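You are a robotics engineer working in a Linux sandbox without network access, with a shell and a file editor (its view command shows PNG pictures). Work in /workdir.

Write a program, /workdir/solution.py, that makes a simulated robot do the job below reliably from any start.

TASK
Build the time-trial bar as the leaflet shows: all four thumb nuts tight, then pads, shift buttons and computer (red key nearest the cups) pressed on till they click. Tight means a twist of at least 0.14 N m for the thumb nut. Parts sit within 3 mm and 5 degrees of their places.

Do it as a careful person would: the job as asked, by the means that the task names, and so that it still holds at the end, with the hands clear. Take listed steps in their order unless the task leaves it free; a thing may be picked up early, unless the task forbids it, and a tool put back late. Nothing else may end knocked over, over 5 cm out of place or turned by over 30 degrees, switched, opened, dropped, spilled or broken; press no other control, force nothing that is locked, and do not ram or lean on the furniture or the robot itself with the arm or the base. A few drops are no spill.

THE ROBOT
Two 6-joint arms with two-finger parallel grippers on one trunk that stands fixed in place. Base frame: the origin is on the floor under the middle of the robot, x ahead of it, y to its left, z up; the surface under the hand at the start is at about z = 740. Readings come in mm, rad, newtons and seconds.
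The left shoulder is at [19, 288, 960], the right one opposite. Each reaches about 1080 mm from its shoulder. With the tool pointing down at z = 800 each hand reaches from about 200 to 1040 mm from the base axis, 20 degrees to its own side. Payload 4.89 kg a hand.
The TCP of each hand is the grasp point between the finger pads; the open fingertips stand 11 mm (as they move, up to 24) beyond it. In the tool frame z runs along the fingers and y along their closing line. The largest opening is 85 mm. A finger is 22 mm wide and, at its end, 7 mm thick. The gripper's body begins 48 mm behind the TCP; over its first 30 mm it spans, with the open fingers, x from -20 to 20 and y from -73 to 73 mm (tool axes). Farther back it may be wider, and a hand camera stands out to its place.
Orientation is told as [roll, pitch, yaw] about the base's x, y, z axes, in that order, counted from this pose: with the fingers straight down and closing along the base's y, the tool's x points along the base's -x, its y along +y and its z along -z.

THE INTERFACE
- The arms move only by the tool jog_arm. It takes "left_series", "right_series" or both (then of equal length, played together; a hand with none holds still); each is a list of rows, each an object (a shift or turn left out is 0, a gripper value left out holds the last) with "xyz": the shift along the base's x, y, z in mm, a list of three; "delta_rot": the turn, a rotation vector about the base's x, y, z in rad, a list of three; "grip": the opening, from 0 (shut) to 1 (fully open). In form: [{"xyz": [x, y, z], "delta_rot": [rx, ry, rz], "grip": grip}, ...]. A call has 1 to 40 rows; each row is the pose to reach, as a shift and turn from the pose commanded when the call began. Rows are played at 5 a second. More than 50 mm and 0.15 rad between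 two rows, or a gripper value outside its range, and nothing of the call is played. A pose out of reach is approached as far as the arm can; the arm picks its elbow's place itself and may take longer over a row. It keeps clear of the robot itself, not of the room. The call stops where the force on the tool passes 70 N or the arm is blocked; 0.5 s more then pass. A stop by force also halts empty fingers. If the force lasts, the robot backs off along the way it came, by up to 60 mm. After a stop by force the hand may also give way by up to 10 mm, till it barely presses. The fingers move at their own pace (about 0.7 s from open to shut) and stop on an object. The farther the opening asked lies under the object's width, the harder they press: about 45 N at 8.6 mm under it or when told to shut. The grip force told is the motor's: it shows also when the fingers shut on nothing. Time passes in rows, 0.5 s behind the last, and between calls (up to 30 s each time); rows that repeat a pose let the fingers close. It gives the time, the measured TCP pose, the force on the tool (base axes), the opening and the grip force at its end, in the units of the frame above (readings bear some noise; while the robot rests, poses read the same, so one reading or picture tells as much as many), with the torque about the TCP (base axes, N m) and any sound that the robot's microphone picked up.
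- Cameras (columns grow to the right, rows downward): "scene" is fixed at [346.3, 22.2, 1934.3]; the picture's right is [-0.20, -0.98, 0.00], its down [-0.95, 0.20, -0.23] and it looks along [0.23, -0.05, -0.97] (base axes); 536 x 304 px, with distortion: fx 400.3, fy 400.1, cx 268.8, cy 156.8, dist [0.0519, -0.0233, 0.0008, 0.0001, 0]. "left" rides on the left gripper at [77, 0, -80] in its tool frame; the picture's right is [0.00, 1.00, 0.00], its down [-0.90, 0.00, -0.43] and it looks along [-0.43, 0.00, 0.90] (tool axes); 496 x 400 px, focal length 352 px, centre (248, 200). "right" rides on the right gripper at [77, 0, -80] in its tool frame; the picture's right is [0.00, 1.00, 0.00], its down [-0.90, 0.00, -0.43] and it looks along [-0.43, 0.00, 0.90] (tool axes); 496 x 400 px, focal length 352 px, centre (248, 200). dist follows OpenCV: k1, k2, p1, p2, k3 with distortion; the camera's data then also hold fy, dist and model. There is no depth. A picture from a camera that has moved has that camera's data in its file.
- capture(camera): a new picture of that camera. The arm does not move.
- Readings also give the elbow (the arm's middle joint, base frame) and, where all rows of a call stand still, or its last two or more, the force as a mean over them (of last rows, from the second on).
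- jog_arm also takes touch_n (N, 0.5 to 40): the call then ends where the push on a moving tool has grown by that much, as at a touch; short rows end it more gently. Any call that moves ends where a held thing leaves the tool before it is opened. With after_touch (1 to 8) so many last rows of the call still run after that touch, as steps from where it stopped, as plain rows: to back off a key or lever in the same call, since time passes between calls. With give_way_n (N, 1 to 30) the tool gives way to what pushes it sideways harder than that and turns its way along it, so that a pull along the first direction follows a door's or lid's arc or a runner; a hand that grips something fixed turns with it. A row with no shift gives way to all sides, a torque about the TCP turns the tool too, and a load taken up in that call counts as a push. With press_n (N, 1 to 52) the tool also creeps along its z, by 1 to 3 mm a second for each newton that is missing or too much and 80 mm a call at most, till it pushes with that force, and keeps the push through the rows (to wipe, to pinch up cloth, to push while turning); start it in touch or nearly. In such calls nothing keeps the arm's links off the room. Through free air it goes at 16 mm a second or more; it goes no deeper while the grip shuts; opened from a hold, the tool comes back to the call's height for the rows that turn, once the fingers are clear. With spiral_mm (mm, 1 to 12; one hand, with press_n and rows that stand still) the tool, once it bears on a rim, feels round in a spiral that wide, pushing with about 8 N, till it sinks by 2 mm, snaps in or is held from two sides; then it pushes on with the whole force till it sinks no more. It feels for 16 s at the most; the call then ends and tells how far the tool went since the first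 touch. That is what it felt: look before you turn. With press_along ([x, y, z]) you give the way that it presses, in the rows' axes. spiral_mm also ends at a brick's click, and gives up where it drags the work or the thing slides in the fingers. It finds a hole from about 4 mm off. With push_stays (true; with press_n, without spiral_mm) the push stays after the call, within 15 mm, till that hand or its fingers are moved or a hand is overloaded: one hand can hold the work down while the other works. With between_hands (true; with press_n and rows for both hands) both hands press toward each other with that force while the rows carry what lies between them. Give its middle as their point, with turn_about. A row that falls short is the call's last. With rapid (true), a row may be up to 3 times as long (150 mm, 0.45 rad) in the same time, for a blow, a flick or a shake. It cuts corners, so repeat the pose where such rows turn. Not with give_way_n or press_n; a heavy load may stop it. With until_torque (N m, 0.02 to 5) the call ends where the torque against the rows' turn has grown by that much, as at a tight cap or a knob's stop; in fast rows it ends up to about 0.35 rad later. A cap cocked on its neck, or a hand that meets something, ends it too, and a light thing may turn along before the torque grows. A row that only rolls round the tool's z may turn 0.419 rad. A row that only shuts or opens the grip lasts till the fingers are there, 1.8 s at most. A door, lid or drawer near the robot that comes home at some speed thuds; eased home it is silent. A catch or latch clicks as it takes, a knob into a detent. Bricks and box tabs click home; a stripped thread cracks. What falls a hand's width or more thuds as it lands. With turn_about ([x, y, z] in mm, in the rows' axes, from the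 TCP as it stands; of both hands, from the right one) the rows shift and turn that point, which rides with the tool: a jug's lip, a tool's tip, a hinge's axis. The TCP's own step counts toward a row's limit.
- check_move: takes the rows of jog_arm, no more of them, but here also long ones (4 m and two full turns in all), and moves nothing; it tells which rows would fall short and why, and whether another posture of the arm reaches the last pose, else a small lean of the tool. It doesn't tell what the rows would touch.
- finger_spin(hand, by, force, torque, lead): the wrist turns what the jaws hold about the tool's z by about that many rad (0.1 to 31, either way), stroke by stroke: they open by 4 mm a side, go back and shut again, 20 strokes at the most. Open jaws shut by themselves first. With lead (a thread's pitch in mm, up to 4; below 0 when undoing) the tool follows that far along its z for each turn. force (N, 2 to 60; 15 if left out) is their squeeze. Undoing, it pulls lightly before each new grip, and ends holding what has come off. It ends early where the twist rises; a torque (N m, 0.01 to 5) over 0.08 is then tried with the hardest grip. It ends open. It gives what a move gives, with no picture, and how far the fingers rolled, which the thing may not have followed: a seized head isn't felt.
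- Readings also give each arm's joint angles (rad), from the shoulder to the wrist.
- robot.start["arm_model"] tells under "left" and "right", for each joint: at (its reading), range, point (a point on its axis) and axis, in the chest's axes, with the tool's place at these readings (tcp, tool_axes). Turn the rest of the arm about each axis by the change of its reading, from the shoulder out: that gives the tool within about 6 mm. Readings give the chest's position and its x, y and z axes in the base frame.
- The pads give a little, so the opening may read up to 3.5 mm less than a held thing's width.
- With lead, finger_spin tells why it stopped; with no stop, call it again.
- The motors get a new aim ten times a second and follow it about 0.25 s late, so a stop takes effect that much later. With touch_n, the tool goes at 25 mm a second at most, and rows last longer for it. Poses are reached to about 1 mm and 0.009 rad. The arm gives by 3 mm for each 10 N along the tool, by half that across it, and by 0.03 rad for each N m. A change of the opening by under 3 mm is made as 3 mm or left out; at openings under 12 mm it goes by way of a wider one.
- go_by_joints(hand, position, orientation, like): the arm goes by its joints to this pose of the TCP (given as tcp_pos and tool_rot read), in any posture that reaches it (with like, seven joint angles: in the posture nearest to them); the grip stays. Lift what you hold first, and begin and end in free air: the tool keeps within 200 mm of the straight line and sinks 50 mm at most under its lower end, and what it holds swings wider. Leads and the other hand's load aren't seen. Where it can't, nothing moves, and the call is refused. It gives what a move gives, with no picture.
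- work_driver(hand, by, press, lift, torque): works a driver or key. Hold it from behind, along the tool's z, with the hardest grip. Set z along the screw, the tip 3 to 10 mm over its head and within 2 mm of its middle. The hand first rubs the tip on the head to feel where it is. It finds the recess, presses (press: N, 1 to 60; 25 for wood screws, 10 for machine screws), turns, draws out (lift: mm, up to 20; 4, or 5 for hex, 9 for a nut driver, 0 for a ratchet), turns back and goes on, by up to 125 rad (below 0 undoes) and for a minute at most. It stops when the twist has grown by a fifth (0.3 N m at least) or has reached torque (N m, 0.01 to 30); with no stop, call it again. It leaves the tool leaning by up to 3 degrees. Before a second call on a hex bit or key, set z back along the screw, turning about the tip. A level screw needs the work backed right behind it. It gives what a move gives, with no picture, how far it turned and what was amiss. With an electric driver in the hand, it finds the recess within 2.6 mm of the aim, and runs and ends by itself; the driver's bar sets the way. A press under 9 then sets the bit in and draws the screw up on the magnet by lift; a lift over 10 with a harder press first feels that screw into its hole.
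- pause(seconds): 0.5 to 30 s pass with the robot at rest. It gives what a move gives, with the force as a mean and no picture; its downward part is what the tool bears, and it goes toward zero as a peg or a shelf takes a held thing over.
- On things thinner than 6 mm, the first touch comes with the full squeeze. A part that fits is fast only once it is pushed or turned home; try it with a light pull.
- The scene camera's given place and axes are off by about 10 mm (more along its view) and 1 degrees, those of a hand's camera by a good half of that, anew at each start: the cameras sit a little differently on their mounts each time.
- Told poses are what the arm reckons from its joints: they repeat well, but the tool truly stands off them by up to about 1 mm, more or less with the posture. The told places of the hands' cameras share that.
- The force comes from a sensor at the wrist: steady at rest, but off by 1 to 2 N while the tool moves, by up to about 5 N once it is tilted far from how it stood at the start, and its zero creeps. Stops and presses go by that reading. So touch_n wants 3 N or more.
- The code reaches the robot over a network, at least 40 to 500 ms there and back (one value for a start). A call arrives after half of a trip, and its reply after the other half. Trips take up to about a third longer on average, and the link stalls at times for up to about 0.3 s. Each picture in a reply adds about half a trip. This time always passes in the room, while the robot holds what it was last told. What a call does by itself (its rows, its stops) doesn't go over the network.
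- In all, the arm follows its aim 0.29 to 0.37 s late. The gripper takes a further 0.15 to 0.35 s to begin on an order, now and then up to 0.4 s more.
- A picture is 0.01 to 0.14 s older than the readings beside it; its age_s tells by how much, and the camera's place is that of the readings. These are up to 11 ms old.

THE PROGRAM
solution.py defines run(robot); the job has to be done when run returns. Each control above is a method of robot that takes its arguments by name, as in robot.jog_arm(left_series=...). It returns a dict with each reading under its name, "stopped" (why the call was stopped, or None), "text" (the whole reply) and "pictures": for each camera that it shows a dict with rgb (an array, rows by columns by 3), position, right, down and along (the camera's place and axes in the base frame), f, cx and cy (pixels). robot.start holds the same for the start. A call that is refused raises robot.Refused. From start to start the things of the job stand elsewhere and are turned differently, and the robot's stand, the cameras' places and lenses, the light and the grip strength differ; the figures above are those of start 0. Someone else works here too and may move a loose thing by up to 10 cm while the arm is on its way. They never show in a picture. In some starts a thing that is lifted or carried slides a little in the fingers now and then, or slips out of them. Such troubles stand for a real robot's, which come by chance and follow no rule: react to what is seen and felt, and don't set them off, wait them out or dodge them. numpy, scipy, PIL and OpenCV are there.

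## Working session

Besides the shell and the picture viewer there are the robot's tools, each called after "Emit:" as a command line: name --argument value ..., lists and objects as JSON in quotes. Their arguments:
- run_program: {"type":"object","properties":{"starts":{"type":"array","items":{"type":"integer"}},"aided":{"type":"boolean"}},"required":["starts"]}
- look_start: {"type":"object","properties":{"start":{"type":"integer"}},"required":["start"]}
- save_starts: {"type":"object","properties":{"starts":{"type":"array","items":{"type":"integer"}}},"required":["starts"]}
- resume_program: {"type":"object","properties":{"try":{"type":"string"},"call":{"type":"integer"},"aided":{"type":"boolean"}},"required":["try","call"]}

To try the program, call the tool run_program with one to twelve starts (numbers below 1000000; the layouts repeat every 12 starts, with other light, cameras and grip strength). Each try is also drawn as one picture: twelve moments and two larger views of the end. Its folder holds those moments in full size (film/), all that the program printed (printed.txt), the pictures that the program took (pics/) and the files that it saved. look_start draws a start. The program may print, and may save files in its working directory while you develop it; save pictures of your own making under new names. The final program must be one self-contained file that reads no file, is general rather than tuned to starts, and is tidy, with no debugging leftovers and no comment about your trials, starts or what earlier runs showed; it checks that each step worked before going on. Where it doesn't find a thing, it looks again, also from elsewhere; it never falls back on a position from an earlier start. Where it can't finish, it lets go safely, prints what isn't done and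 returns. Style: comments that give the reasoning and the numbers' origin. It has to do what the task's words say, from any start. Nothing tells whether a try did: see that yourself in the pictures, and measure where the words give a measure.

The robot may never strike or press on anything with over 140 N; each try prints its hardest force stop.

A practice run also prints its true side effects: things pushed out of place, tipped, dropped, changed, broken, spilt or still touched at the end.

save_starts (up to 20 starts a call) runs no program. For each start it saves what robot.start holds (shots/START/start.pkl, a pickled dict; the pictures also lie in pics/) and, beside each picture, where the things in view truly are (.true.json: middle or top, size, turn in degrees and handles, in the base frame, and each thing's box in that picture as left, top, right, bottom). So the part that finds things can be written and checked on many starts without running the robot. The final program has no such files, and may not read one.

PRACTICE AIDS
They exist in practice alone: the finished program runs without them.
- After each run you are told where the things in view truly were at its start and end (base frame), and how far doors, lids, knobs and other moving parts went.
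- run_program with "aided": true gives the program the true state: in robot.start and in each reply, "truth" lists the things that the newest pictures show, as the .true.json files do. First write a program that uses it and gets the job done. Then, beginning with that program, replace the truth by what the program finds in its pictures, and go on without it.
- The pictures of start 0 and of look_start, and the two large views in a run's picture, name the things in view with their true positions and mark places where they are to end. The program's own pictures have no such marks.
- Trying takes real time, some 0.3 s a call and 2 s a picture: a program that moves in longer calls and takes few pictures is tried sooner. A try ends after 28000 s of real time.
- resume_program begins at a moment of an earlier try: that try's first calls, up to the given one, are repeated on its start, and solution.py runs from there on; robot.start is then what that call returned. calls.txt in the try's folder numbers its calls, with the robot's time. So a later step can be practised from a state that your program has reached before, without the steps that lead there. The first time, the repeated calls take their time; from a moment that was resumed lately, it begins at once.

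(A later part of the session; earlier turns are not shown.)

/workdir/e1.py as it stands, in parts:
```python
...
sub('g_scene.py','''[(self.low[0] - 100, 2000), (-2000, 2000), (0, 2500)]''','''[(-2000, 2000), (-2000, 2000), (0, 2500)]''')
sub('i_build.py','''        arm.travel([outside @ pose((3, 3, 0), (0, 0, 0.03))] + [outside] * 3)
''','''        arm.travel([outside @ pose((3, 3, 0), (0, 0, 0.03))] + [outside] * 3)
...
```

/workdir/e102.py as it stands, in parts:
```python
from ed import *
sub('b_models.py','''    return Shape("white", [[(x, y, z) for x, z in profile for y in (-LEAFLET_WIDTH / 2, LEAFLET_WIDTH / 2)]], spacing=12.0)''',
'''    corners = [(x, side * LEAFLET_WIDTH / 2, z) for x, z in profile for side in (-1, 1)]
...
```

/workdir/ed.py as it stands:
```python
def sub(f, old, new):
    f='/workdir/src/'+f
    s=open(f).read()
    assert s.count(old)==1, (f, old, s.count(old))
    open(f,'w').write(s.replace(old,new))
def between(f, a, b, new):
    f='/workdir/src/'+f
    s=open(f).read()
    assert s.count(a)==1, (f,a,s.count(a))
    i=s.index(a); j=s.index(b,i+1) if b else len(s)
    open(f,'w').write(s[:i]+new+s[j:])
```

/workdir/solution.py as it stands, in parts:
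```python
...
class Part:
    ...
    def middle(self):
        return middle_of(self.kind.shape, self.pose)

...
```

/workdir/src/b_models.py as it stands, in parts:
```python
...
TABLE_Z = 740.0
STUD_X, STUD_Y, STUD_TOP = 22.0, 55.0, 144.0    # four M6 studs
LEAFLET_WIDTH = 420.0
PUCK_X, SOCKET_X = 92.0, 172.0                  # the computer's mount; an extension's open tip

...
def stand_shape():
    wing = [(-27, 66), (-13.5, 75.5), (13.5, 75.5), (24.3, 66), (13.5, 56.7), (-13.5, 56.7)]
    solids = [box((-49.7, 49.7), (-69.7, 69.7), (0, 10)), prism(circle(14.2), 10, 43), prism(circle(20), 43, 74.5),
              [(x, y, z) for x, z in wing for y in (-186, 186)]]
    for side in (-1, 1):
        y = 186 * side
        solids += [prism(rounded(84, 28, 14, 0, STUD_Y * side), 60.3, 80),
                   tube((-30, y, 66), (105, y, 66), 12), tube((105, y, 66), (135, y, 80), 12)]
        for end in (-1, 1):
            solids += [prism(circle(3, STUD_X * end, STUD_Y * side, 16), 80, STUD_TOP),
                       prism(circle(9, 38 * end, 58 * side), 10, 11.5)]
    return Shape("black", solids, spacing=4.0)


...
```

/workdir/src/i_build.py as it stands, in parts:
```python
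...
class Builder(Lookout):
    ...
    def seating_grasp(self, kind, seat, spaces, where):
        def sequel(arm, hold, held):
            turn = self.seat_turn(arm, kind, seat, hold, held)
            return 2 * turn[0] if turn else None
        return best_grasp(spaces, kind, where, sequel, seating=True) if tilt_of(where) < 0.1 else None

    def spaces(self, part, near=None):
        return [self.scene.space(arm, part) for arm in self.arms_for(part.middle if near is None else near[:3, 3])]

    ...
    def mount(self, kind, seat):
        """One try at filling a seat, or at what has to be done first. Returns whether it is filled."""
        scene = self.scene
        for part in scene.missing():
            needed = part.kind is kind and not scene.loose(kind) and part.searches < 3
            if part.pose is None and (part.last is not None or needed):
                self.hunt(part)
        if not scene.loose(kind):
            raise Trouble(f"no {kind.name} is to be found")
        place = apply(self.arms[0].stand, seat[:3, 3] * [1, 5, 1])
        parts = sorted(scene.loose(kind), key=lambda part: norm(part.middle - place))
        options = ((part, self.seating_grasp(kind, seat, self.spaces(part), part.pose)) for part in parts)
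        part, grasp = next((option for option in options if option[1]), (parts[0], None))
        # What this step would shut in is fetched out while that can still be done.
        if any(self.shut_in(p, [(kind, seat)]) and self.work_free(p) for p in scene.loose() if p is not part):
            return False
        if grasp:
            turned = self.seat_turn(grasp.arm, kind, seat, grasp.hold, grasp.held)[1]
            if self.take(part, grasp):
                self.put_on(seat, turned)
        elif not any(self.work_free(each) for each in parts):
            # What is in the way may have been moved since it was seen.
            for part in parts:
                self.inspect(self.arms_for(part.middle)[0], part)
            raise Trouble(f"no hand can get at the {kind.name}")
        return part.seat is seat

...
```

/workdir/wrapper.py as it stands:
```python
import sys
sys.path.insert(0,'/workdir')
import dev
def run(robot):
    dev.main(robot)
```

View /workdir/v/a.png

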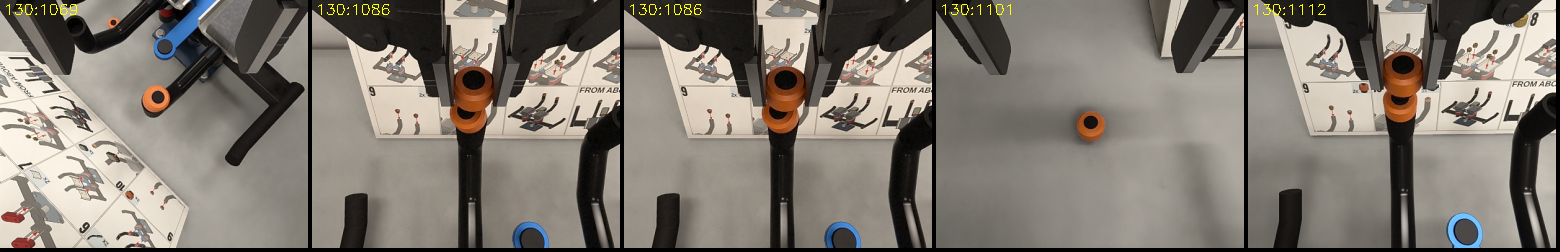

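```bash
cd /workdir && python3 - <<'EOF'
from ed import *
sub('i_build.py','''        options = ((part, self.seating_grasp(kind, seat, self.spaces(part), part.pose)) for part in parts)
''','''        # One that has dropped onto the bar would be in the way of its twin.
        parts = [part for part in parts if part.middle[2] > TABLE_Z + WING_TOP] or parts
        options = ((part, self.seating_grasp(kind, seat, self.spaces(part), part.pose)) for part in parts)
''')
sub('b_models.py','''LEAFLET_WIDTH = 420.0
''','''WING_TOP = 75.5                                 # of the base bar that carries them
LEAFLET_WIDTH = 420.0
''')
sub('b_models.py','(-13.5, 75.5), (13.5, 75.5)','(-13.5, WING_TOP), (13.5, WING_TOP)')
EOF
ls runs/055_start130/hunt10*.pkl; ls runs/055_start130/hunt10[45]*.pkl > resume.txt; cat resume.txt; cp wrapper.py solution.py; python3 make.py
```

```text
runs/055_start130/hunt1048.pkl
runs/055_start130/hunt1048.pkl
never used run
never used __post_init__
2598 lines; longest 120 ; >120: 0
```

Emit:
resume_program --try "055_start130" --call 1048

```text
start 130: the program ran to its end; ended at 2872 s after 153 calls; force stops 0; side effects: none; picture: runs/056_start130/film.png
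truly, at the start (base frame, mm): tall red riser middle [792.0, 313.0, 750.0], turned 104.0 degrees; tall red riser middle [587.0, -428.0, 750.0], turned -45.0 degrees; short silver riser middle [718.0, 42.0, 745.0], turned -129.0 degrees; short silver riser middle [478.0, -505.0, 745.0], turned -23.0 degrees; blue bridge middle [681.0, -91.0, 746.0], turned -90.0 degrees; bar extension middle [443.0, 124.0, 782.0], turned 86.0 degrees; bar extension middle [646.0, -292.0, 782.0], turned -90.0 degrees; white arm cup middle [513.0, 334.0, 750.0], turned -98.0 degrees; white arm cup middle [333.0, -337.0, 750.0], turned -114.0 degrees; thumb nut middle [374.0, -59.0, 746.0], turned 131.0 degrees; thumb nut middle [612.0, 341.0, 746.0], turned 33.0 degrees; grey arm pad middle [704.0, 211.0, 750.0], turned -162.0 degrees; orange shift button middle [640.0, -218.0, 752.0], turned 55.0 degrees; thumb nut middle [512.0, -166.0, 746.0], turned -176.0 degrees; thumb nut middle [488.0, -278.0, 746.0], turned 116.0 degrees; grey arm pad middle [774.0, -469.0, 750.0], turned -74.0 degrees
truly, at the end (base frame, mm): tall red riser middle [550.0, -30.0, 830.0], turned 90.0 degrees; tall red riser middle [550.0, -140.0, 830.0], turned -90.0 degrees; short silver riser middle [551.0, -140.0, 845.0], turned -90.0 degrees; blue bridge middle [583.0, -85.0, 856.0], turned -90.0 degrees; bar extension middle [614.0, -30.0, 900.0], turned -90.0 degrees; bar extension middle [614.0, -140.0, 900.0], turned -90.0 degrees; white arm cup middle [551.0, -31.0, 880.0], turned -90.0 degrees; white arm cup middle [550.0, -140.0, 880.0], turned -90.0 degrees; grey arm pad middle [551.0, -31.0, 884.0], turned -90.0 degrees; orange shift button middle [722.0, -29.0, 949.0], turned -36.0 degrees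; grey arm pad middle [550.0, -140.0, 884.0], turned -90.0 degrees; orange shift button middle [722.0, -141.0, 949.0], turned -21.0 degrees; bike computer middle [642.0, -85.0, 867.0], turned -90.0 degrees
The bar is built.
```

```bash
cd /workdir && cp final_051.py solution.py; grep -v "PRINT\|detour\|rss\|held\|line up" runs/056_start130/log.txt | sed 's/  */ /g; s/\[ /[/g' | cut -c1-130 | head -50; diff final_051.py final.py
```

```text
[1048 0s] STEP shift button [172. 55. 197.]
[1062 2605s] fallen shift button 1.27 [721.84 -30.8 941.65] [-9.66 -10.07 -2.91]
[1068 2633s] confirm shift button 1.30 [721.85 -30.85 941.77] [-13.95 -1.25 36.85]
[1068 2633s] set aside shift button [721.85 -30.85 941.77] [-13.95 -1.25 36.85] 9 True
[1071 2653s] inspect shift button 1.00 [0.49 0.01 0.3 ] [0.13 -0.91 -0. ]
[1071 2653s] take shift button left hold[0, 0, 15] tilt 2.13 room 5.74 1
[1078 2663s] gripped 23.20 53.7 [-0.5 -0.2 0.5] [0.24 -0.07 -0.04] [0.06 -0.25 0.24]
[1083 2676s] set down [492.74 -369.85 740.34] [0.03 -0.11 119.77]
[1102 2714s] fallen shift button 0.92 [491.99 -369.98 739.8 ] [-0.01 -0.01 149.83]
[1108 2727s] confirm shift button 1.04 [492.16 -369.61 739.73] [0. 0.03 -145.23]
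[1111 2735s] inspect shift button 1.00 [-0.26 -0.03 0.55] [0.01 -0.01 -0. ]
[1111 2735s] take shift button right hold[0, 0, 15] tilt 0.03 room 7.50 1
[1118 2745s] gripped 22.70 53.8 [-0.2 -0.7 0.2] [-0.07 -0.43 -0.27] [0.14 0.01 0.05]
[1129 2760s] lowered 1.53 [0.4 -0.3 1.7] 
[1130 2762s] press 12 198.39 [0.1 -0.6 11.5] 
[1131 2764s] press 20 198.29 [-1.6 -1.5 19.1] 
[1132 2766s] press 28 197.09 [-3.4 -1.5 27.2] snap
[1132 2766s] let go [-0.39 -0.09 0.12] [0.14 -0.09 -0.13]
[1138 2773s] seated 0.89 [-0.29 0.86 0.82] [-0.24 0.14 -0.01]
[1138 2773s] STEP shift button [172. -55. 197.]
[1142 2780s] inspect shift button 0.97 [0.1 -0.05 0.79] [0.01 0. 0. ]
[1142 2780s] take shift button right hold[0, 0, 15] tilt 0.01 room 7.50 1
[1149 2790s] gripped 23.20 54.0 [0.4 -1. 1.8] [-0.32 -0.23 -0.21] [0.12 0.12 -0.04]
[1156 2800s] lowered 7.39 [1. -0.6 0.5] 
[1158 2809s] press 12 198.43 [0. 1.1 12.3] 
[1159 2811s] press 20 198.33 [-2.6 -0.8 20.1] 
[1160 2813s] press 28 197.43 [-5.4 1.8 27.8] snap
[1160 2813s] let go [0.23 0.24 0.49] [-0.3 1.1 0.25]
[1167 2820s] seated 0.89 [-0.37 -0.66 1.29] [-0.03 0.13 -0.02]
[1167 2820s] STEP computer [92. 0. 118.]
[1171 2827s] inspect computer 1.00 [-0.06 0.41 0.03] [-0. 0.06 -0. ]
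[1171 2827s] take computer right hold[0.0, 0.0, 11.0] tilt 0.06 room 7.56 1
[1178 2838s] gripped 46.10 53.1 [0. -0.6 1.1] [-0.28 -0.22 -0.15] [-0.28 0.34 0.11]
[1189 2855s] lowered 1.39 [0.4 -0.5 1.5] 
[1190 2857s] press 12 119.10 [-1.1 -1.3 11. ] 
[1191 2859s] press 20 118.10 [-3.3 -1.9 19.5] snap
[1191 2859s] let go [0.14 -0.17 0.19] [-0.02 -0.05 0.03]
[1197 2866s] seated 1.00 [0.01 -0.34 0.65] [0.06 0.1 -0.05]
285a286
> WING_TOP = 75.5                                 # of the base bar that carries them
295c296
<     wing = [(-27, 66), (-13.5, 75.5), (13.5, 75.5), (24.3, 66), (13.5, 56.7), (-13.5, 56.7)]
---
>     wing = [(-27, 66), (-13.5, WING_TOP), (13.5, WING_TOP), (24.3, 66), (13.5, 56.7), (-13.5, 56.7)]
448a450,454
>     def face_up(self, where):
>         """The same pose told with the top uppermost, if this is a riser or a nut, which are alike either way up."""
>         reversible = not any(side[2] for side in self.sides)
>         return where @ self.lying(TOP) if reversible and where[2, 2] < -0.5 else where
> 
464a471,476
>     def threaded(self, where, seats):
>         """Whether it has dropped onto one of these seats, so that it sits over studs or nuts, or in a socket."""
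>         # A pad's pocket has the most play, 3 mm each way.
>         return tilt_of(where) < 0.3 and any(
>             norm((where - seat)[:2, 3]) < 5 and seat[2, 3] - 2 < where[2, 3] < self.entry for seat in seats)
> 
1506a1519,1521
>     def empty_seats(self, kind):
>         return [seat for seat in kind.seats if not any(p.seat is seat for p in self.parts)]
> 
1622c1637
<         things = Obstacles(known)
---
>         things, stand, seats = Obstacles(known), views[-1].arm.stand, self.empty_seats(kind)
1625a1641
>             where = kind.face_up(where)
1628a1645,1650
>             if kind.threaded(inv(stand) @ where, seats):
>                 # The shapes have no hollows, so there it only seems to overlap; and it beats a perch on the rim.
>                 borne, belief = True, 1.15 * belief
>                 if kind.fastening == "stack":
>                     # Views from above hardly tell its roll, and pinched askew it would jam on the studs.
>                     where = where @ pose(turn=-where[2, 1] * END)
1649a1672,1673
>         on_seats = [stand @ at_height(seat, z) for seat in seats for z in np.arange(seat[2, 3], kind.entry + 2, 2)]
>         lying = best([lying] + [judge(guess, ON_TABLE) for guess in on_seats])[0]
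1652c1676
<             *guesses(kind.slants(), [0], 20), *[part.pose] * (part.pose is not None))]
---
>             *guesses(kind.slants(), [0], 20), *on_seats, *[part.pose] * (part.pose is not None))]
1896a1921
> SNUG = -1.0             # the room asked for at a seat: the fingers fit between pad and cup with only 1 mm to spare
1918a1944,1949
> def off_seat(arm, kind, tool, held):
>     """The way out for a part on a seat, which comes off only as it went on; None for a part anywhere else."""
>     on_stand = inv(arm.stand) @ tool @ held
>     return [shifted(tool, (0, 0, kind.hover - on_stand[2, 3]))] if kind.threaded(on_stand, kind.seats) else None
> 
> 
1921a1953,1955
>     straight_up = off_seat(space.arm, kind, tool, held)
>     if straight_up:
>         least = SNUG
1927c1961,1962
<             way_out = way_in and (space.way_out(tool, load, lifts(tool)) or winding and space.wind_out(tool, load))
---
>             way_out = way_in and (straight_up or space.way_out(tool, load, lifts(tool))
>                                   or winding and space.wind_out(tool, load))
2077d2111
<             # The fingers fit between pad and cup with 1 mm to spare, so no room is asked for.
2079c2113
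<                     and space.room([tool], Load(release_gap(hold))) > -1):
---
>                     and space.room([tool], Load(release_gap(hold))) > SNUG):
2110c2144
<         seat = next(s for s in kind.seats if not any(p.seat is s for p in scene.parts))
---
>         seat = scene.empty_seats(kind)[0]
2470c2504,2505
<         way = space.way_out(arm.aim, load, [[(0, 0, 0)]] + (lifts if self.carried else backwards)(arm.aim))
---
>         way = (self.carried and off_seat(arm, self.carried[0].kind, arm.aim, self.carried[1].held)
>                or space.way_out(arm.aim, load, [[(0, 0, 0)]] + (lifts if self.carried else backwards)(arm.aim)))
2503a2539,2540
>         # One that has dropped onto the bar would be in the way of its twin.
>         parts = [part for part in parts if part.middle[2] > TABLE_Z + WING_TOP] or parts
2536,2538c2573,2574
<             for seat in kind.seats:
<                 if not any(part.seat is seat for part in self.scene.parts):
<                     self.fill(kind, seat)
---
>             for seat in self.scene.empty_seats(kind):
>                 self.fill(kind, seat)
```

```bash
cd /workdir && ls runs | tail -2 && python3 make.py && cp final.py final_057.py && rm -rf src_bak_057 && cp -r src src_bak_057 && cp final.py solution.py && python3 -c "import solution" && grep -n "open(\|pickle\|/workdir\|note(\|truth" solution.py; wc -l solution.py
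```

```text
055_start133
056_start130
never used run
never used __post_init__
2598 lines; longest 120 ; >120: 0
2597 solution.py
```

Emit:
run_program --starts '[142,143,144,145]'

```text
start 142: the program ran to its end; ended at 2048 s after 871 calls; force stops 0; side effects: none; picture: runs/057_start142/film.png
truly, at the start (base frame, mm): tall red riser middle [792.0, 312.0, 750.0], turned 104.0 degrees; tall red riser middle [587.0, -428.0, 750.0], turned -45.0 degrees; short silver riser middle [718.0, 42.0, 745.0], turned -129.0 degrees; short silver riser middle [477.0, -506.0, 745.0], turned -23.0 degrees; blue bridge middle [681.0, -92.0, 746.0], turned -90.0 degrees; bar extension middle [443.0, 124.0, 782.0], turned 85.0 degrees; bar extension middle [646.0, -292.0, 782.0], turned -90.0 degrees; white arm cup middle [514.0, 334.0, 750.0], turned -98.0 degrees; white arm cup middle [333.0, -337.0, 750.0], turned -114.0 degrees; thumb nut middle [374.0, -59.0, 746.0], turned 131.0 degrees; thumb nut middle [612.0, 341.0, 746.0], turned 33.0 degrees; grey arm pad middle [704.0, 211.0, 750.0], turned -162.0 degrees; orange shift button middle [640.0, -218.0, 752.0], turned 55.0 degrees; thumb nut middle [512.0, -166.0, 746.0], turned -177.0 degrees; thumb nut middle [488.0, -278.0, 746.0], turned 116.0 degrees; grey arm pad middle [774.0, -469.0, 750.0], turned -74.0 degrees
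truly, at the end (base frame, mm): tall red riser middle [550.0, -140.0, 830.0], turned 90.0 degrees; short silver riser middle [550.0, -140.0, 845.0], turned -90.0 degrees; blue bridge middle [583.0, -85.0, 856.0], turned -90.0 degrees; bar extension middle [614.0, -30.0, 900.0], turned -90.0 degrees; bar extension middle [613.0, -140.0, 900.0], turned -90.0 degrees; white arm cup middle [551.0, -30.0, 880.0], turned -89.0 degrees; white arm cup middle [550.0, -140.0, 880.0], turned -90.0 degrees; grey arm pad middle [551.0, -30.0, 884.0], turned -90.0 degrees; orange shift button middle [722.0, -30.0, 949.0], turned -36.0 degrees; grey arm pad middle [550.0, -140.0, 884.0], turned -90.0 degrees; orange shift button middle [722.0, -140.0, 949.0], turned 162.0 degrees; bike computer middle [642.0, -85.0, 867.0], turned -90.0 degrees
Trying again: the right arm was stopped: stopped in row 6 (right hand): the held thing left the tool; the commanded pose is now the measured one.
The bar is built.

start 143: the program ran to its end; ended at 1840 s after 766 calls; force stops 0; side effects: none; picture: runs/057_start143/film.png
truly, at the start (base frame, mm): tall red riser middle [546.0, 392.0, 750.0], turned -103.0 degrees; tall red riser middle [477.0, -541.0, 750.0], turned 65.0 degrees; short silver riser middle [453.0, 477.0, 745.0], turned -142.0 degrees; short silver riser middle [752.0, -547.0, 745.0], turned -90.0 degrees; blue bridge middle [712.0, 75.0, 746.0], turned 24.0 degrees; bar extension middle [658.0, 225.0, 782.0], turned -93.0 degrees; bar extension middle [444.0, -158.0, 782.0], turned 73.0 degrees; white arm cup middle [609.0, 307.0, 750.0], turned -94.0 degrees; white arm cup middle [482.0, -383.0, 750.0], turned -155.0 degrees; thumb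 nut middle [541.0, 71.0, 746.0], turned -53.0 degrees; thumb nut middle [492.0, 171.0, 746.0], turned 42.0 degrees; grey arm pad middle [651.0, 438.0, 750.0], turned -30.0 degrees; orange shift button middle [795.0, 336.0, 752.0], turned -57.0 degrees; thumb nut middle [532.0, -6.0, 746.0], turned -173.0 degrees; thumb nut middle [580.0, -259.0, 746.0], turned -119.0 degrees; grey arm pad middle [927.0, -403.0, 750.0], turned -140.0 degrees
truly, at the end (base frame, mm): tall red riser middle [600.0, -90.0, 830.0], turned 90.0 degrees; short silver riser middle [600.0, -90.0, 845.0], turned -90.0 degrees; blue bridge middle [633.0, -35.0, 856.0], turned -90.0 degrees; bar extension middle [664.0, 19.0, 900.0], turned -90.0 degrees; bar extension middle [664.0, -90.0, 900.0], turned -90.0 degrees; white arm cup middle [601.0, 20.0, 880.0], turned -90.0 degrees; white arm cup middle [600.0, -91.0, 880.0], turned -89.0 degrees; grey arm pad middle [600.0, -91.0, 884.0], turned -90.0 degrees; orange shift button middle [772.0, 19.0, 949.0], turned -57.0 degrees; grey arm pad middle [601.0, 20.0, 884.0], turned -91.0 degrees; orange shift button middle [772.0, -89.0, 949.0], turned 89.0 degrees; bike computer middle [692.0, -36.0, 867.0], turned -90.0 degrees
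Trying again: the fingers didn't shut on the thumb nut.
The bar is built.

start 144: the program ran to its end; ended at 1991 s after 750 calls; force stops 0; side effects: none; picture: runs/057_start144/film.png
truly, at the start (base frame, mm): tall red riser middle [627.0, 341.0, 750.0], turned 52.0 degrees; tall red riser middle [789.0, -478.0, 750.0], turned -94.0 degrees; short silver riser middle [861.0, 399.0, 745.0], turned 152.0 degrees; short silver riser middle [846.0, -351.0, 745.0], turned 50.0 degrees; blue bridge middle [798.0, -32.0, 746.0], turned -88.0 degrees; bar extension middle [720.0, 163.0, 782.0], turned 53.0 degrees; bar extension middle [692.0, -248.0, 782.0], turned -103.0 degrees; white arm cup middle [595.0, 485.0, 750.0], turned 14.0 degrees; white arm cup middle [626.0, -377.0, 750.0], turned -92.0 degrees; thumb nut middle [522.0, 166.0, 746.0], turned -84.0 degrees; thumb nut middle [582.0, -69.0, 746.0], turned 121.0 degrees; grey arm pad middle [752.0, 326.0, 750.0], turned -74.0 degrees; orange shift button middle [534.0, 19.0, 752.0], turned -177.0 degrees; thumb nut middle [544.0, -397.0, 746.0], turned -96.0 degrees; thumb nut middle [495.0, -53.0, 746.0], turned 158.0 degrees; grey arm pad middle [433.0, -249.0, 750.0], turned -122.0 degrees
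truly, at the end (base frame, mm): tall red riser middle [650.0, -90.0, 830.0], turned -90.0 degrees; short silver riser middle [650.0, -90.0, 845.0], turned 90.0 degrees; blue bridge middle [683.0, -36.0, 856.0], turned -90.0 degrees; bar extension middle [714.0, 20.0, 900.0], turned -90.0 degrees; bar extension middle [714.0, -90.0, 900.0], turned -90.0 degrees; white arm cup middle [651.0, -90.0, 880.0], turned 90.0 degrees; white arm cup middle [651.0, 20.0, 880.0], turned -90.0 degrees; grey arm pad middle [651.0, 20.0, 884.0], turned -90.0 degrees; orange shift button middle [822.0, 19.0, 949.0], turned -179.0 degrees; grey arm pad middle [651.0, -90.0, 884.0], turned -89.0 degrees; orange shift button middle [822.0, -90.0, 949.0], turned 123.0 degrees; bike computer middle [742.0, -36.0, 867.0], turned -90.0 degrees
The bar is built.

start 145: the program ran to its end; ended at 1754 s after 733 calls; force stops 0; side effects: none; picture: runs/057_start145/film.png
truly, at the start (base frame, mm): tall red riser middle [868.0, 203.0, 750.0], turned 23.0 degrees; tall red riser middle [512.0, -399.0, 750.0], turned 0.0 degrees; short silver riser middle [640.0, 410.0, 745.0], turned 17.0 degrees; short silver riser middle [846.0, -598.0, 745.0], turned 1.0 degrees; blue bridge middle [798.0, -35.0, 746.0], turned -90.0 degrees; bar extension middle [649.0, 245.0, 782.0], turned -79.0 degrees; bar extension middle [545.0, -273.0, 782.0], turned -93.0 degrees; white arm cup middle [528.0, 375.0, 750.0], turned 33.0 degrees; white arm cup middle [668.0, -387.0, 750.0], turned 120.0 degrees; thumb nut middle [501.0, 106.0, 746.0], turned 19.0 degrees; grey arm pad middle [810.0, 372.0, 750.0], turned -89.0 degrees; orange shift button middle [788.0, 80.0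, 752.0], turned 34.0 degrees; thumb nut middle [568.0, 178.0, 746.0], turned -154.0 degrees; thumb nut middle [567.0, -95.0, 746.0], turned 108.0 degrees; grey arm pad middle [388.0, -80.0, 750.0], turned -123.0 degrees; orange shift button middle [454.0, -206.0, 752.0], turned -155.0 degrees
truly, at the end (base frame, mm): tall red riser middle [649.0, -91.0, 830.0], turned 90.0 degrees; short silver riser middle [650.0, -90.0, 845.0], turned 90.0 degrees; blue bridge middle [683.0, -35.0, 856.0], turned -90.0 degrees; bar extension middle [714.0, 20.0, 900.0], turned -90.0 degrees; bar extension middle [714.0, -90.0, 900.0], turned -90.0 degrees; white arm cup middle [651.0, 20.0, 880.0], turned 90.0 degrees; white arm cup middle [651.0, -90.0, 880.0], turned 90.0 degrees; grey arm pad middle [651.0, 20.0, 884.0], turned -90.0 degrees; orange shift button middle [822.0, 21.0, 949.0], turned 92.0 degrees; grey arm pad middle [651.0, -90.0, 884.0], turned -90.0 degrees; orange shift button middle [822.0, -90.0, 949.0], turned -159.0 degrees; bike computer middle [742.0, -35.0, 867.0], turned -90.0 degrees
The bar is built.
```

```bash
cd /workdir && cmp solution.py final_057.py && echo same && ls runs | tail -2 && df -h /workdir | tail -1
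```

```text
same
057_start144
057_start145
/dev/vda        252G  5.1G   77G   7% /
```

Emit:
run_program --starts '[146,147,148,149,150,151]'

```text
start 146: the program ran to its end; ended at 1992 s after 891 calls; force stops 0; side effects: none; picture: runs/058_start146/film.png
truly, at the start (base frame, mm): tall red riser middle [448.0, 157.0, 750.0], turned 12.0 degrees; tall red riser middle [444.0, -339.0, 750.0], turned -16.0 degrees; short silver riser middle [439.0, 488.0, 745.0], turned -131.0 degrees; short silver riser middle [659.0, -369.0, 745.0], turned 127.0 degrees; blue bridge middle [673.0, 21.0, 746.0], turned 4.0 degrees; bar extension middle [620.0, 354.0, 782.0], turned -92.0 degrees; bar extension middle [603.0, -132.0, 782.0], turned 109.0 degrees; white arm cup middle [340.0, 283.0, 750.0], turned -22.0 degrees; white arm cup middle [385.0, -175.0, 750.0], turned -36.0 degrees; thumb nut middle [477.0, 61.0, 746.0], turned -137.0 degrees; thumb nut middle [642.0, 146.0, 746.0], turned -175.0 degrees; grey arm pad middle [703.0, 459.0, 750.0], turned 155.0 degrees; orange shift button middle [536.0, 468.0, 752.0], turned -170.0 degrees; thumb nut middle [486.0, -45.0, 746.0], turned 114.0 degrees; thumb nut middle [486.0, -223.0, 746.0], turned -35.0 degrees; grey arm pad middle [652.0, -253.0, 750.0], turned -127.0 degrees
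truly, at the end (base frame, mm): blue bridge middle [583.0, 65.0, 856.0], turned -90.0 degrees; bar extension middle [614.0, 119.0, 900.0], turned -90.0 degrees; bar extension middle [614.0, 10.0, 900.0], turned -90.0 degrees; white arm cup middle [550.0, 119.0, 880.0], turned -90.0 degrees; white arm cup middle [550.0, 9.0, 880.0], turned -90.0 degrees; grey arm pad middle [550.0, 119.0, 884.0], turned 90.0 degrees; orange shift button middle [722.0, 119.0, 949.0], turned -172.0 degrees; grey arm pad middle [550.0, 9.0, 884.0], turned -90.0 degrees; orange shift button middle [722.0, 10.0, 949.0], turned 179.0 degrees; bike computer middle [642.0, 65.0, 867.0], turned -90.0 degrees
Trying again: the right arm was stopped: stopped in row 5 (right hand): the held thing left the tool; the commanded pose is now the measured one.
Trying again: the fingers didn't shut on the silver riser.
Trying again: the right arm was stopped: stopped in row 8 (right hand): the held thing left the tool; the commanded pose is now the measured one.
The bar is built.

start 147: the program ran to its end; ended at 2368 s after 1029 calls; force stops 0; side effects: none; picture: runs/058_start147/film.png
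truly, at the start (base frame, mm): tall red riser middle [886.0, 309.0, 750.0], turned -126.0 degrees; tall red riser middle [395.0, -535.0, 750.0], turned 70.0 degrees; short silver riser middle [594.0, 431.0, 745.0], turned -147.0 degrees; short silver riser middle [759.0, -563.0, 745.0], turned -169.0 degrees; blue bridge middle [730.0, -92.0, 746.0], turned -89.0 degrees; bar extension middle [596.0, 79.0, 782.0], turned -95.0 degrees; bar extension middle [675.0, -283.0, 782.0], turned -132.0 degrees; white arm cup middle [359.0, 100.0, 750.0], turned -106.0 degrees; white arm cup middle [454.0, -265.0, 750.0], turned 1.0 degrees; thumb nut middle [516.0, 318.0, 746.0], turned 130.0 degrees; thumb nut middle [781.0, 138.0, 746.0], turned -98.0 degrees; grey arm pad middle [573.0, 215.0, 750.0], turned 148.0 degrees; orange shift button middle [658.0, 15.0, 752.0], turned 24.0 degrees; thumb nut middle [503.0, -93.0, 746.0], turned 141.0 degrees; grey arm pad middle [544.0, -485.0, 750.0], turned 112.0 degrees; orange shift button middle [398.0, -70.0, 752.0], turned 120.0 degrees
truly, at the end (base frame, mm): tall red riser middle [600.0, -140.0, 830.0], turned 90.0 degrees; short silver riser middle [600.0, -140.0, 845.0], turned 90.0 degrees; blue bridge middle [633.0, -85.0, 856.0], turned -90.0 degrees; bar extension middle [664.0, -31.0, 900.0], turned -90.0 degrees; bar extension middle [664.0, -141.0, 900.0], turned -90.0 degrees; white arm cup middle [600.0, -31.0, 880.0], turned -90.0 degrees; white arm cup middle [600.0, -141.0, 880.0], turned -90.0 degrees; grey arm pad middle [600.0, -31.0, 884.0], turned 90.0 degrees; orange shift button middle [772.0, -31.0, 949.0], turned 16.0 degrees; grey arm pad middle [600.0, -141.0, 884.0], turned 90.0 degrees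; orange shift button middle [772.0, -141.0, 949.0], turned 108.0 degrees; bike computer middle [692.0, -85.0, 867.0], turned -90.0 degrees
Trying again: the left arm was stopped: stopped in row 6 (left hand): the held thing left the tool; the commanded pose is now the measured one.
Trying again: the left arm was stopped: stopped in row 5 (left hand): the held thing left the tool; the commanded pose is now the measured one.
Trying again: the thumb nut has slid in the fingers.
Trying again: the right arm was stopped: stopped in row 5 (right hand): the held thing left the tool; the commanded pose is now the measured one.
Trying again: the left arm was stopped: stopped in row 8 (left hand): the held thing left the tool; the commanded pose is now the measured one.
The bar is built.

start 148: the program ran to its end; ended at 1731 s after 754 calls; force stops 0; side effects: none; picture: runs/058_start148/film.png
truly, at the start (base frame, mm): tall red riser middle [970.0, 417.0, 750.0], turned 106.0 degrees; tall red riser middle [860.0, -272.0, 750.0], turned 76.0 degrees; short silver riser middle [728.0, 421.0, 745.0], turned 143.0 degrees; short silver riser middle [739.0, -340.0, 745.0], turned -21.0 degrees; blue bridge middle [810.0, 101.0, 746.0], turned -76.0 degrees; bar extension middle [538.0, 145.0, 782.0], turned 176.0 degrees; bar extension middle [476.0, -140.0, 782.0], turned -11.0 degrees; white arm cup middle [663.0, 272.0, 750.0], turned -138.0 degrees; white arm cup middle [626.0, -346.0, 750.0], turned -90.0 degrees; thumb nut middle [519.0, 309.0, 746.0], turned 141.0 degrees; thumb nut middle [864.0, 349.0, 746.0], turned -138.0 degrees; grey arm pad middle [833.0, 262.0, 750.0], turned 24.0 degrees; orange shift button middle [760.0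, -21.0, 752.0], turned -75.0 degrees; thumb nut middle [886.0, -120.0, 746.0], turned -144.0 degrees; thumb nut middle [593.0, 25.0, 746.0], turned -126.0 degrees; grey arm pad middle [773.0, -107.0, 750.0], turned 168.0 degrees
truly, at the end (base frame, mm): tall red riser middle [700.0, -40.0, 830.0], turned 90.0 degrees; short silver riser middle [700.0, -40.0, 845.0], turned -90.0 degrees; blue bridge middle [733.0, 15.0, 856.0], turned -90.0 degrees; bar extension middle [763.0, 69.0, 900.0], turned -90.0 degrees; bar extension middle [764.0, -40.0, 900.0], turned -90.0 degrees; white arm cup middle [700.0, 69.0, 880.0], turned -90.0 degrees; white arm cup middle [700.0, -41.0, 880.0], turned -90.0 degrees; grey arm pad middle [700.0, 69.0, 884.0], turned 90.0 degrees; orange shift button middle [872.0, 69.0, 949.0], turned -104.0 degrees; thumb nut middle [678.0, -40.0, 880.0], turned 179.0 degrees; thumb nut middle [722.0, -40.0, 880.0], turned -104.0 degrees; grey arm pad middle [700.0, -41.0, 884.0], turned -90.0 degrees; orange shift button middle [872.0, -41.0, 949.0], turned -83.0 degrees; bike computer middle [792.0, 15.0, 867.0], turned -90.0 degrees
The bar is built.

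start 149: the program ran to its end; ended at 2024 s after 844 calls; force stops 0; side effects: none; picture: runs/058_start149/film.png
truly, at the start (base frame, mm): tall red riser middle [867.0, 447.0, 750.0], turned -139.0 degrees; tall red riser middle [536.0, -319.0, 750.0], turned -150.0 degrees; short silver riser middle [835.0, 94.0, 745.0], turned -12.0 degrees; short silver riser middle [1031.0, -415.0, 745.0], turned -21.0 degrees; blue bridge middle [880.0, -83.0, 746.0], turned 96.0 degrees; bar extension middle [650.0, 156.0, 782.0], turned 97.0 degrees; bar extension middle [819.0, -276.0, 782.0], turned -77.0 degrees; white arm cup middle [615.0, 287.0, 750.0], turned 69.0 degrees; white arm cup middle [582.0, -145.0, 750.0], turned 116.0 degrees; thumb nut middle [796.0, 318.0, 746.0], turned -84.0 degrees; thumb nut middle [652.0, 63.0, 746.0], turned -91.0 degrees; grey arm pad middle [897.0, 240.0, 750.0], turned 161.0 degrees; orange shift button middle [1083.0, 239.0, 752.0], turned -133.0 degrees; thumb nut middle [679.0, -3.0, 746.0], turned 92.0 degrees; thumb nut middle [664.0, -335.0, 746.0], turned -5.0 degrees; grey arm pad middle [812.0, -418.0, 750.0], turned -67.0 degrees
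truly, at the end (base frame, mm): tall red riser middle [750.0, -90.0, 830.0], turned 90.0 degrees; tall red riser middle [750.0, 20.0, 830.0], turned -90.0 degrees; short silver riser middle [750.0, -90.0, 845.0], turned -90.0 degrees; blue bridge middle [783.0, -35.0, 856.0], turned -90.0 degrees; bar extension middle [813.0, 20.0, 900.0], turned -90.0 degrees; bar extension middle [814.0, -90.0, 900.0], turned -90.0 degrees; white arm cup middle [751.0, 20.0, 880.0], turned 90.0 degrees; white arm cup middle [750.0, -90.0, 880.0], turned 90.0 degrees; grey arm pad middle [751.0, 20.0, 884.0], turned 89.0 degrees; orange shift button middle [922.0, 20.0, 949.0], turned -130.0 degrees; grey arm pad middle [750.0, -90.0, 884.0], turned -90.0 degrees; orange shift button middle [922.0, -90.0, 949.0], turned 113.0 degrees; bike computer middle [842.0, -35.0, 867.0], turned -90.0 degrees
The bar is built.

start 150: the program ran to its end; ended at 2063 s after 926 calls; force stops 0; side effects: none; picture: runs/058_start150/film.png
truly, at the start (base frame, mm): tall red riser middle [683.0, 335.0, 750.0], turned 82.0 degrees; tall red riser middle [713.0, -506.0, 750.0], turned -178.0 degrees; short silver riser middle [507.0, 147.0, 745.0], turned 37.0 degrees; short silver riser middle [515.0, -335.0, 745.0], turned -107.0 degrees; blue bridge middle [836.0, -98.0, 746.0], turned -90.0 degrees; bar extension middle [724.0, 140.0, 782.0], turned -67.0 degrees; bar extension middle [718.0, -273.0, 782.0], turned -102.0 degrees; white arm cup middle [775.0, 436.0, 750.0], turned 41.0 degrees; white arm cup middle [688.0, -389.0, 750.0], turned -8.0 degrees; thumb nut middle [629.0, -14.0, 746.0], turned -74.0 degrees; thumb nut middle [508.0, -24.0,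 746.0], turned -51.0 degrees; grey arm pad middle [959.0, 274.0, 750.0], turned 9.0 degrees; orange shift button middle [792.0, 45.0, 752.0], turned -175.0 degrees; thumb nut middle [632.0, -175.0, 746.0], turned -162.0 degrees; thumb nut middle [485.0, -422.0, 746.0], turned -43.0 degrees; grey arm pad middle [796.0, -498.0, 750.0], turned 166.0 degrees
truly, at the end (base frame, mm): tall red riser middle [700.0, -140.0, 830.0], turned -90.0 degrees; tall red riser middle [700.0, -31.0, 830.0], turned -90.0 degrees; short silver riser middle [700.0, -30.0, 845.0], turned 90.0 degrees; short silver riser middle [700.0, -140.0, 845.0], turned -90.0 degrees; blue bridge middle [733.0, -85.0, 856.0], turned -90.0 degrees; bar extension middle [764.0, -30.0, 900.0], turned -90.0 degrees; bar extension middle [763.0, -141.0, 900.0], turned -90.0 degrees; white arm cup middle [701.0, -141.0, 880.0], turned -90.0 degrees; white arm cup middle [701.0, -30.0, 880.0], turned -90.0 degrees; grey arm pad middle [701.0, -141.0, 884.0], turned 90.0 degrees; orange shift button middle [872.0, -141.0, 949.0], turned -168.0 degrees; grey arm pad middle [701.0, -30.0, 884.0], turned 90.0 degrees; orange shift button middle [872.0, -30.0, 949.0], turned -98.0 degrees; bike computer middle [792.0, -85.0, 867.0], turned -90.0 degrees
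Trying again: the left arm was stopped: stopped in row 9 (left hand): the held thing left the tool; the commanded pose is now the measured one.
The bar is built.

start 151: the program ran to its end; ended at 2076 s after 835 calls; force stops 0; side effects: none; picture: runs/058_start151/film.png
truly, at the start (base frame, mm): tall red riser middle [486.0, 203.0, 750.0], turned -131.0 degrees; tall red riser middle [500.0, -195.0, 750.0], turned -51.0 degrees; short silver riser middle [853.0, 559.0, 745.0], turned -119.0 degrees; short silver riser middle [515.0, -322.0, 745.0], turned 12.0 degrees; blue bridge middle [783.0, 47.0, 746.0], turned -96.0 degrees; bar extension middle [764.0, 322.0, 782.0], turned -91.0 degrees; bar extension middle [722.0, -170.0, 782.0], turned -107.0 degrees; white arm cup middle [646.0, 525.0, 750.0], turned -19.0 degrees; white arm cup middle [455.0, -15.0, 750.0], turned 124.0 degrees; thumb nut middle [453.0, 355.0, 746.0], turned -28.0 degrees; thumb nut middle [634.0, 274.0, 746.0], turned 38.0 degrees; grey arm pad middle [858.0, 464.0, 750.0], turned -69.0 degrees; orange shift button middle [705.0, 179.0, 752.0], turned 154.0 degrees; thumb nut middle [598.0, 166.0, 746.0], turned -57.0 degrees; thumb nut middle [853.0, -62.0, 746.0], turned -105.0 degrees; grey arm pad middle [764.0, -283.0, 750.0], turned -97.0 degrees
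truly, at the end (base frame, mm): blue bridge middle [683.0, 65.0, 856.0], turned -90.0 degrees; bar extension middle [714.0, 120.0, 900.0], turned -90.0 degrees; bar extension middle [714.0, 10.0, 900.0], turned -90.0 degrees; white arm cup middle [651.0, 120.0, 880.0], turned -90.0 degrees; white arm cup middle [650.0, 10.0, 880.0], turned 90.0 degrees; grey arm pad middle [651.0, 120.0, 884.0], turned -90.0 degrees; orange shift button middle [822.0, 120.0, 949.0], turned 155.0 degrees; grey arm pad middle [650.0, 10.0, 884.0], turned -90.0 degrees; orange shift button middle [822.0, 10.0, 949.0], turned 95.0 degrees; bike computer middle [742.0, 65.0, 867.0], turned -90.0 degrees
The bar is built.
```

```bash
cd /workdir && cmp solution.py runs/058_start151/solution.py && cmp solution.py runs/057_start142/solution.py && echo "delivered = tested"; cat runs/05[78]_start*/printed.txt | sed -E 's/the (left|right) arm was stopped.*left the tool.*/dropped/' | sort | uniq -c; grep -nEi "#.*\b(start [0-9]|trial|earlier run|debug|todo)" solution.py; python3 - <<'EOF'
import cv2,glob,numpy as np
ims=[]
for d in sorted(glob.glob('/workdir/runs/05[78]_start*')):
    im=cv2.imread(d+'/film.png')[400:590,960:1280];im=cv2.resize(im,None,fx=1.25,fy=1.25,interpolation=cv2.INTER_CUBIC)
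    cv2.putText(im,d[-3:],(5,225),0,.6,(0,255,255),2);ims.append(im)
cv2.imwrite('/workdir/v/a.png',np.vstack([np.hstack(ims[:5]),np.hstack(ims[5:])]))
EOF
```

```text
delivered = tested
     10 The bar is built.
      8 Trying again: dropped
      1 Trying again: the fingers didn't shut on the silver riser.
      1 Trying again: the fingers didn't shut on the thumb nut.
      1 Trying again: the thumb nut has slid in the fingers.
```

View /workdir/v/a.png

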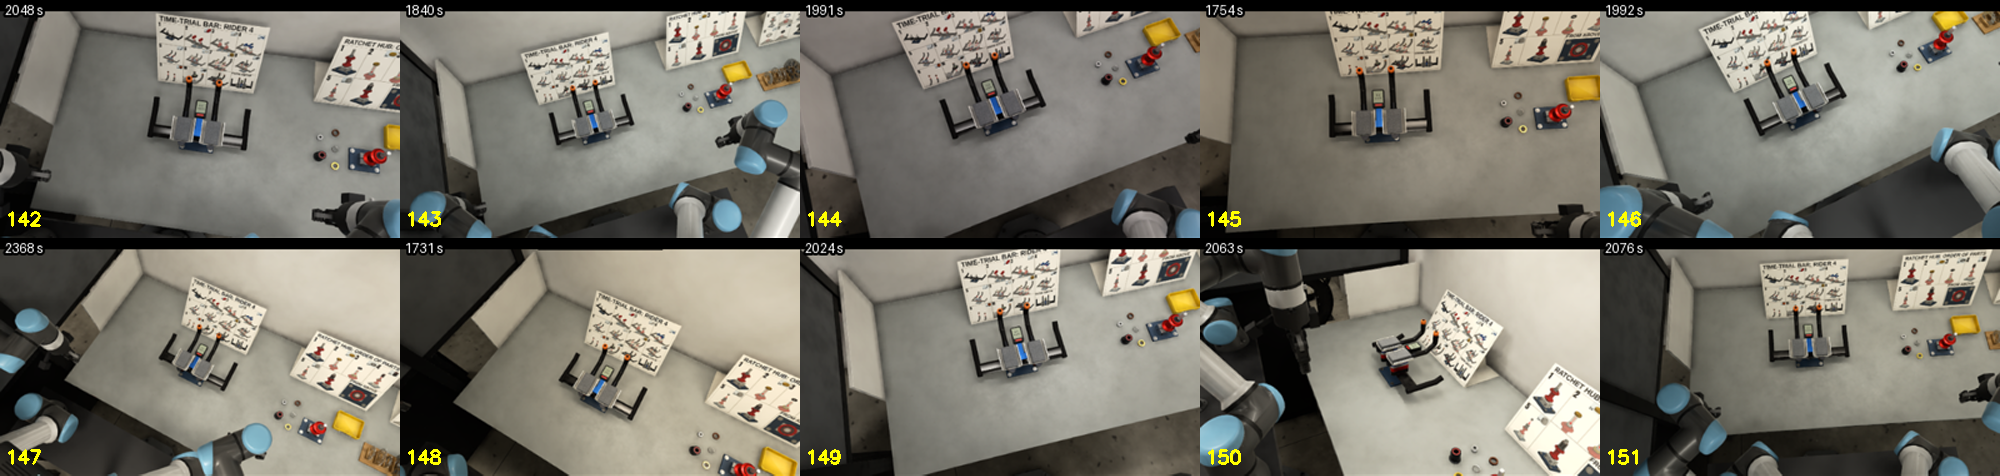

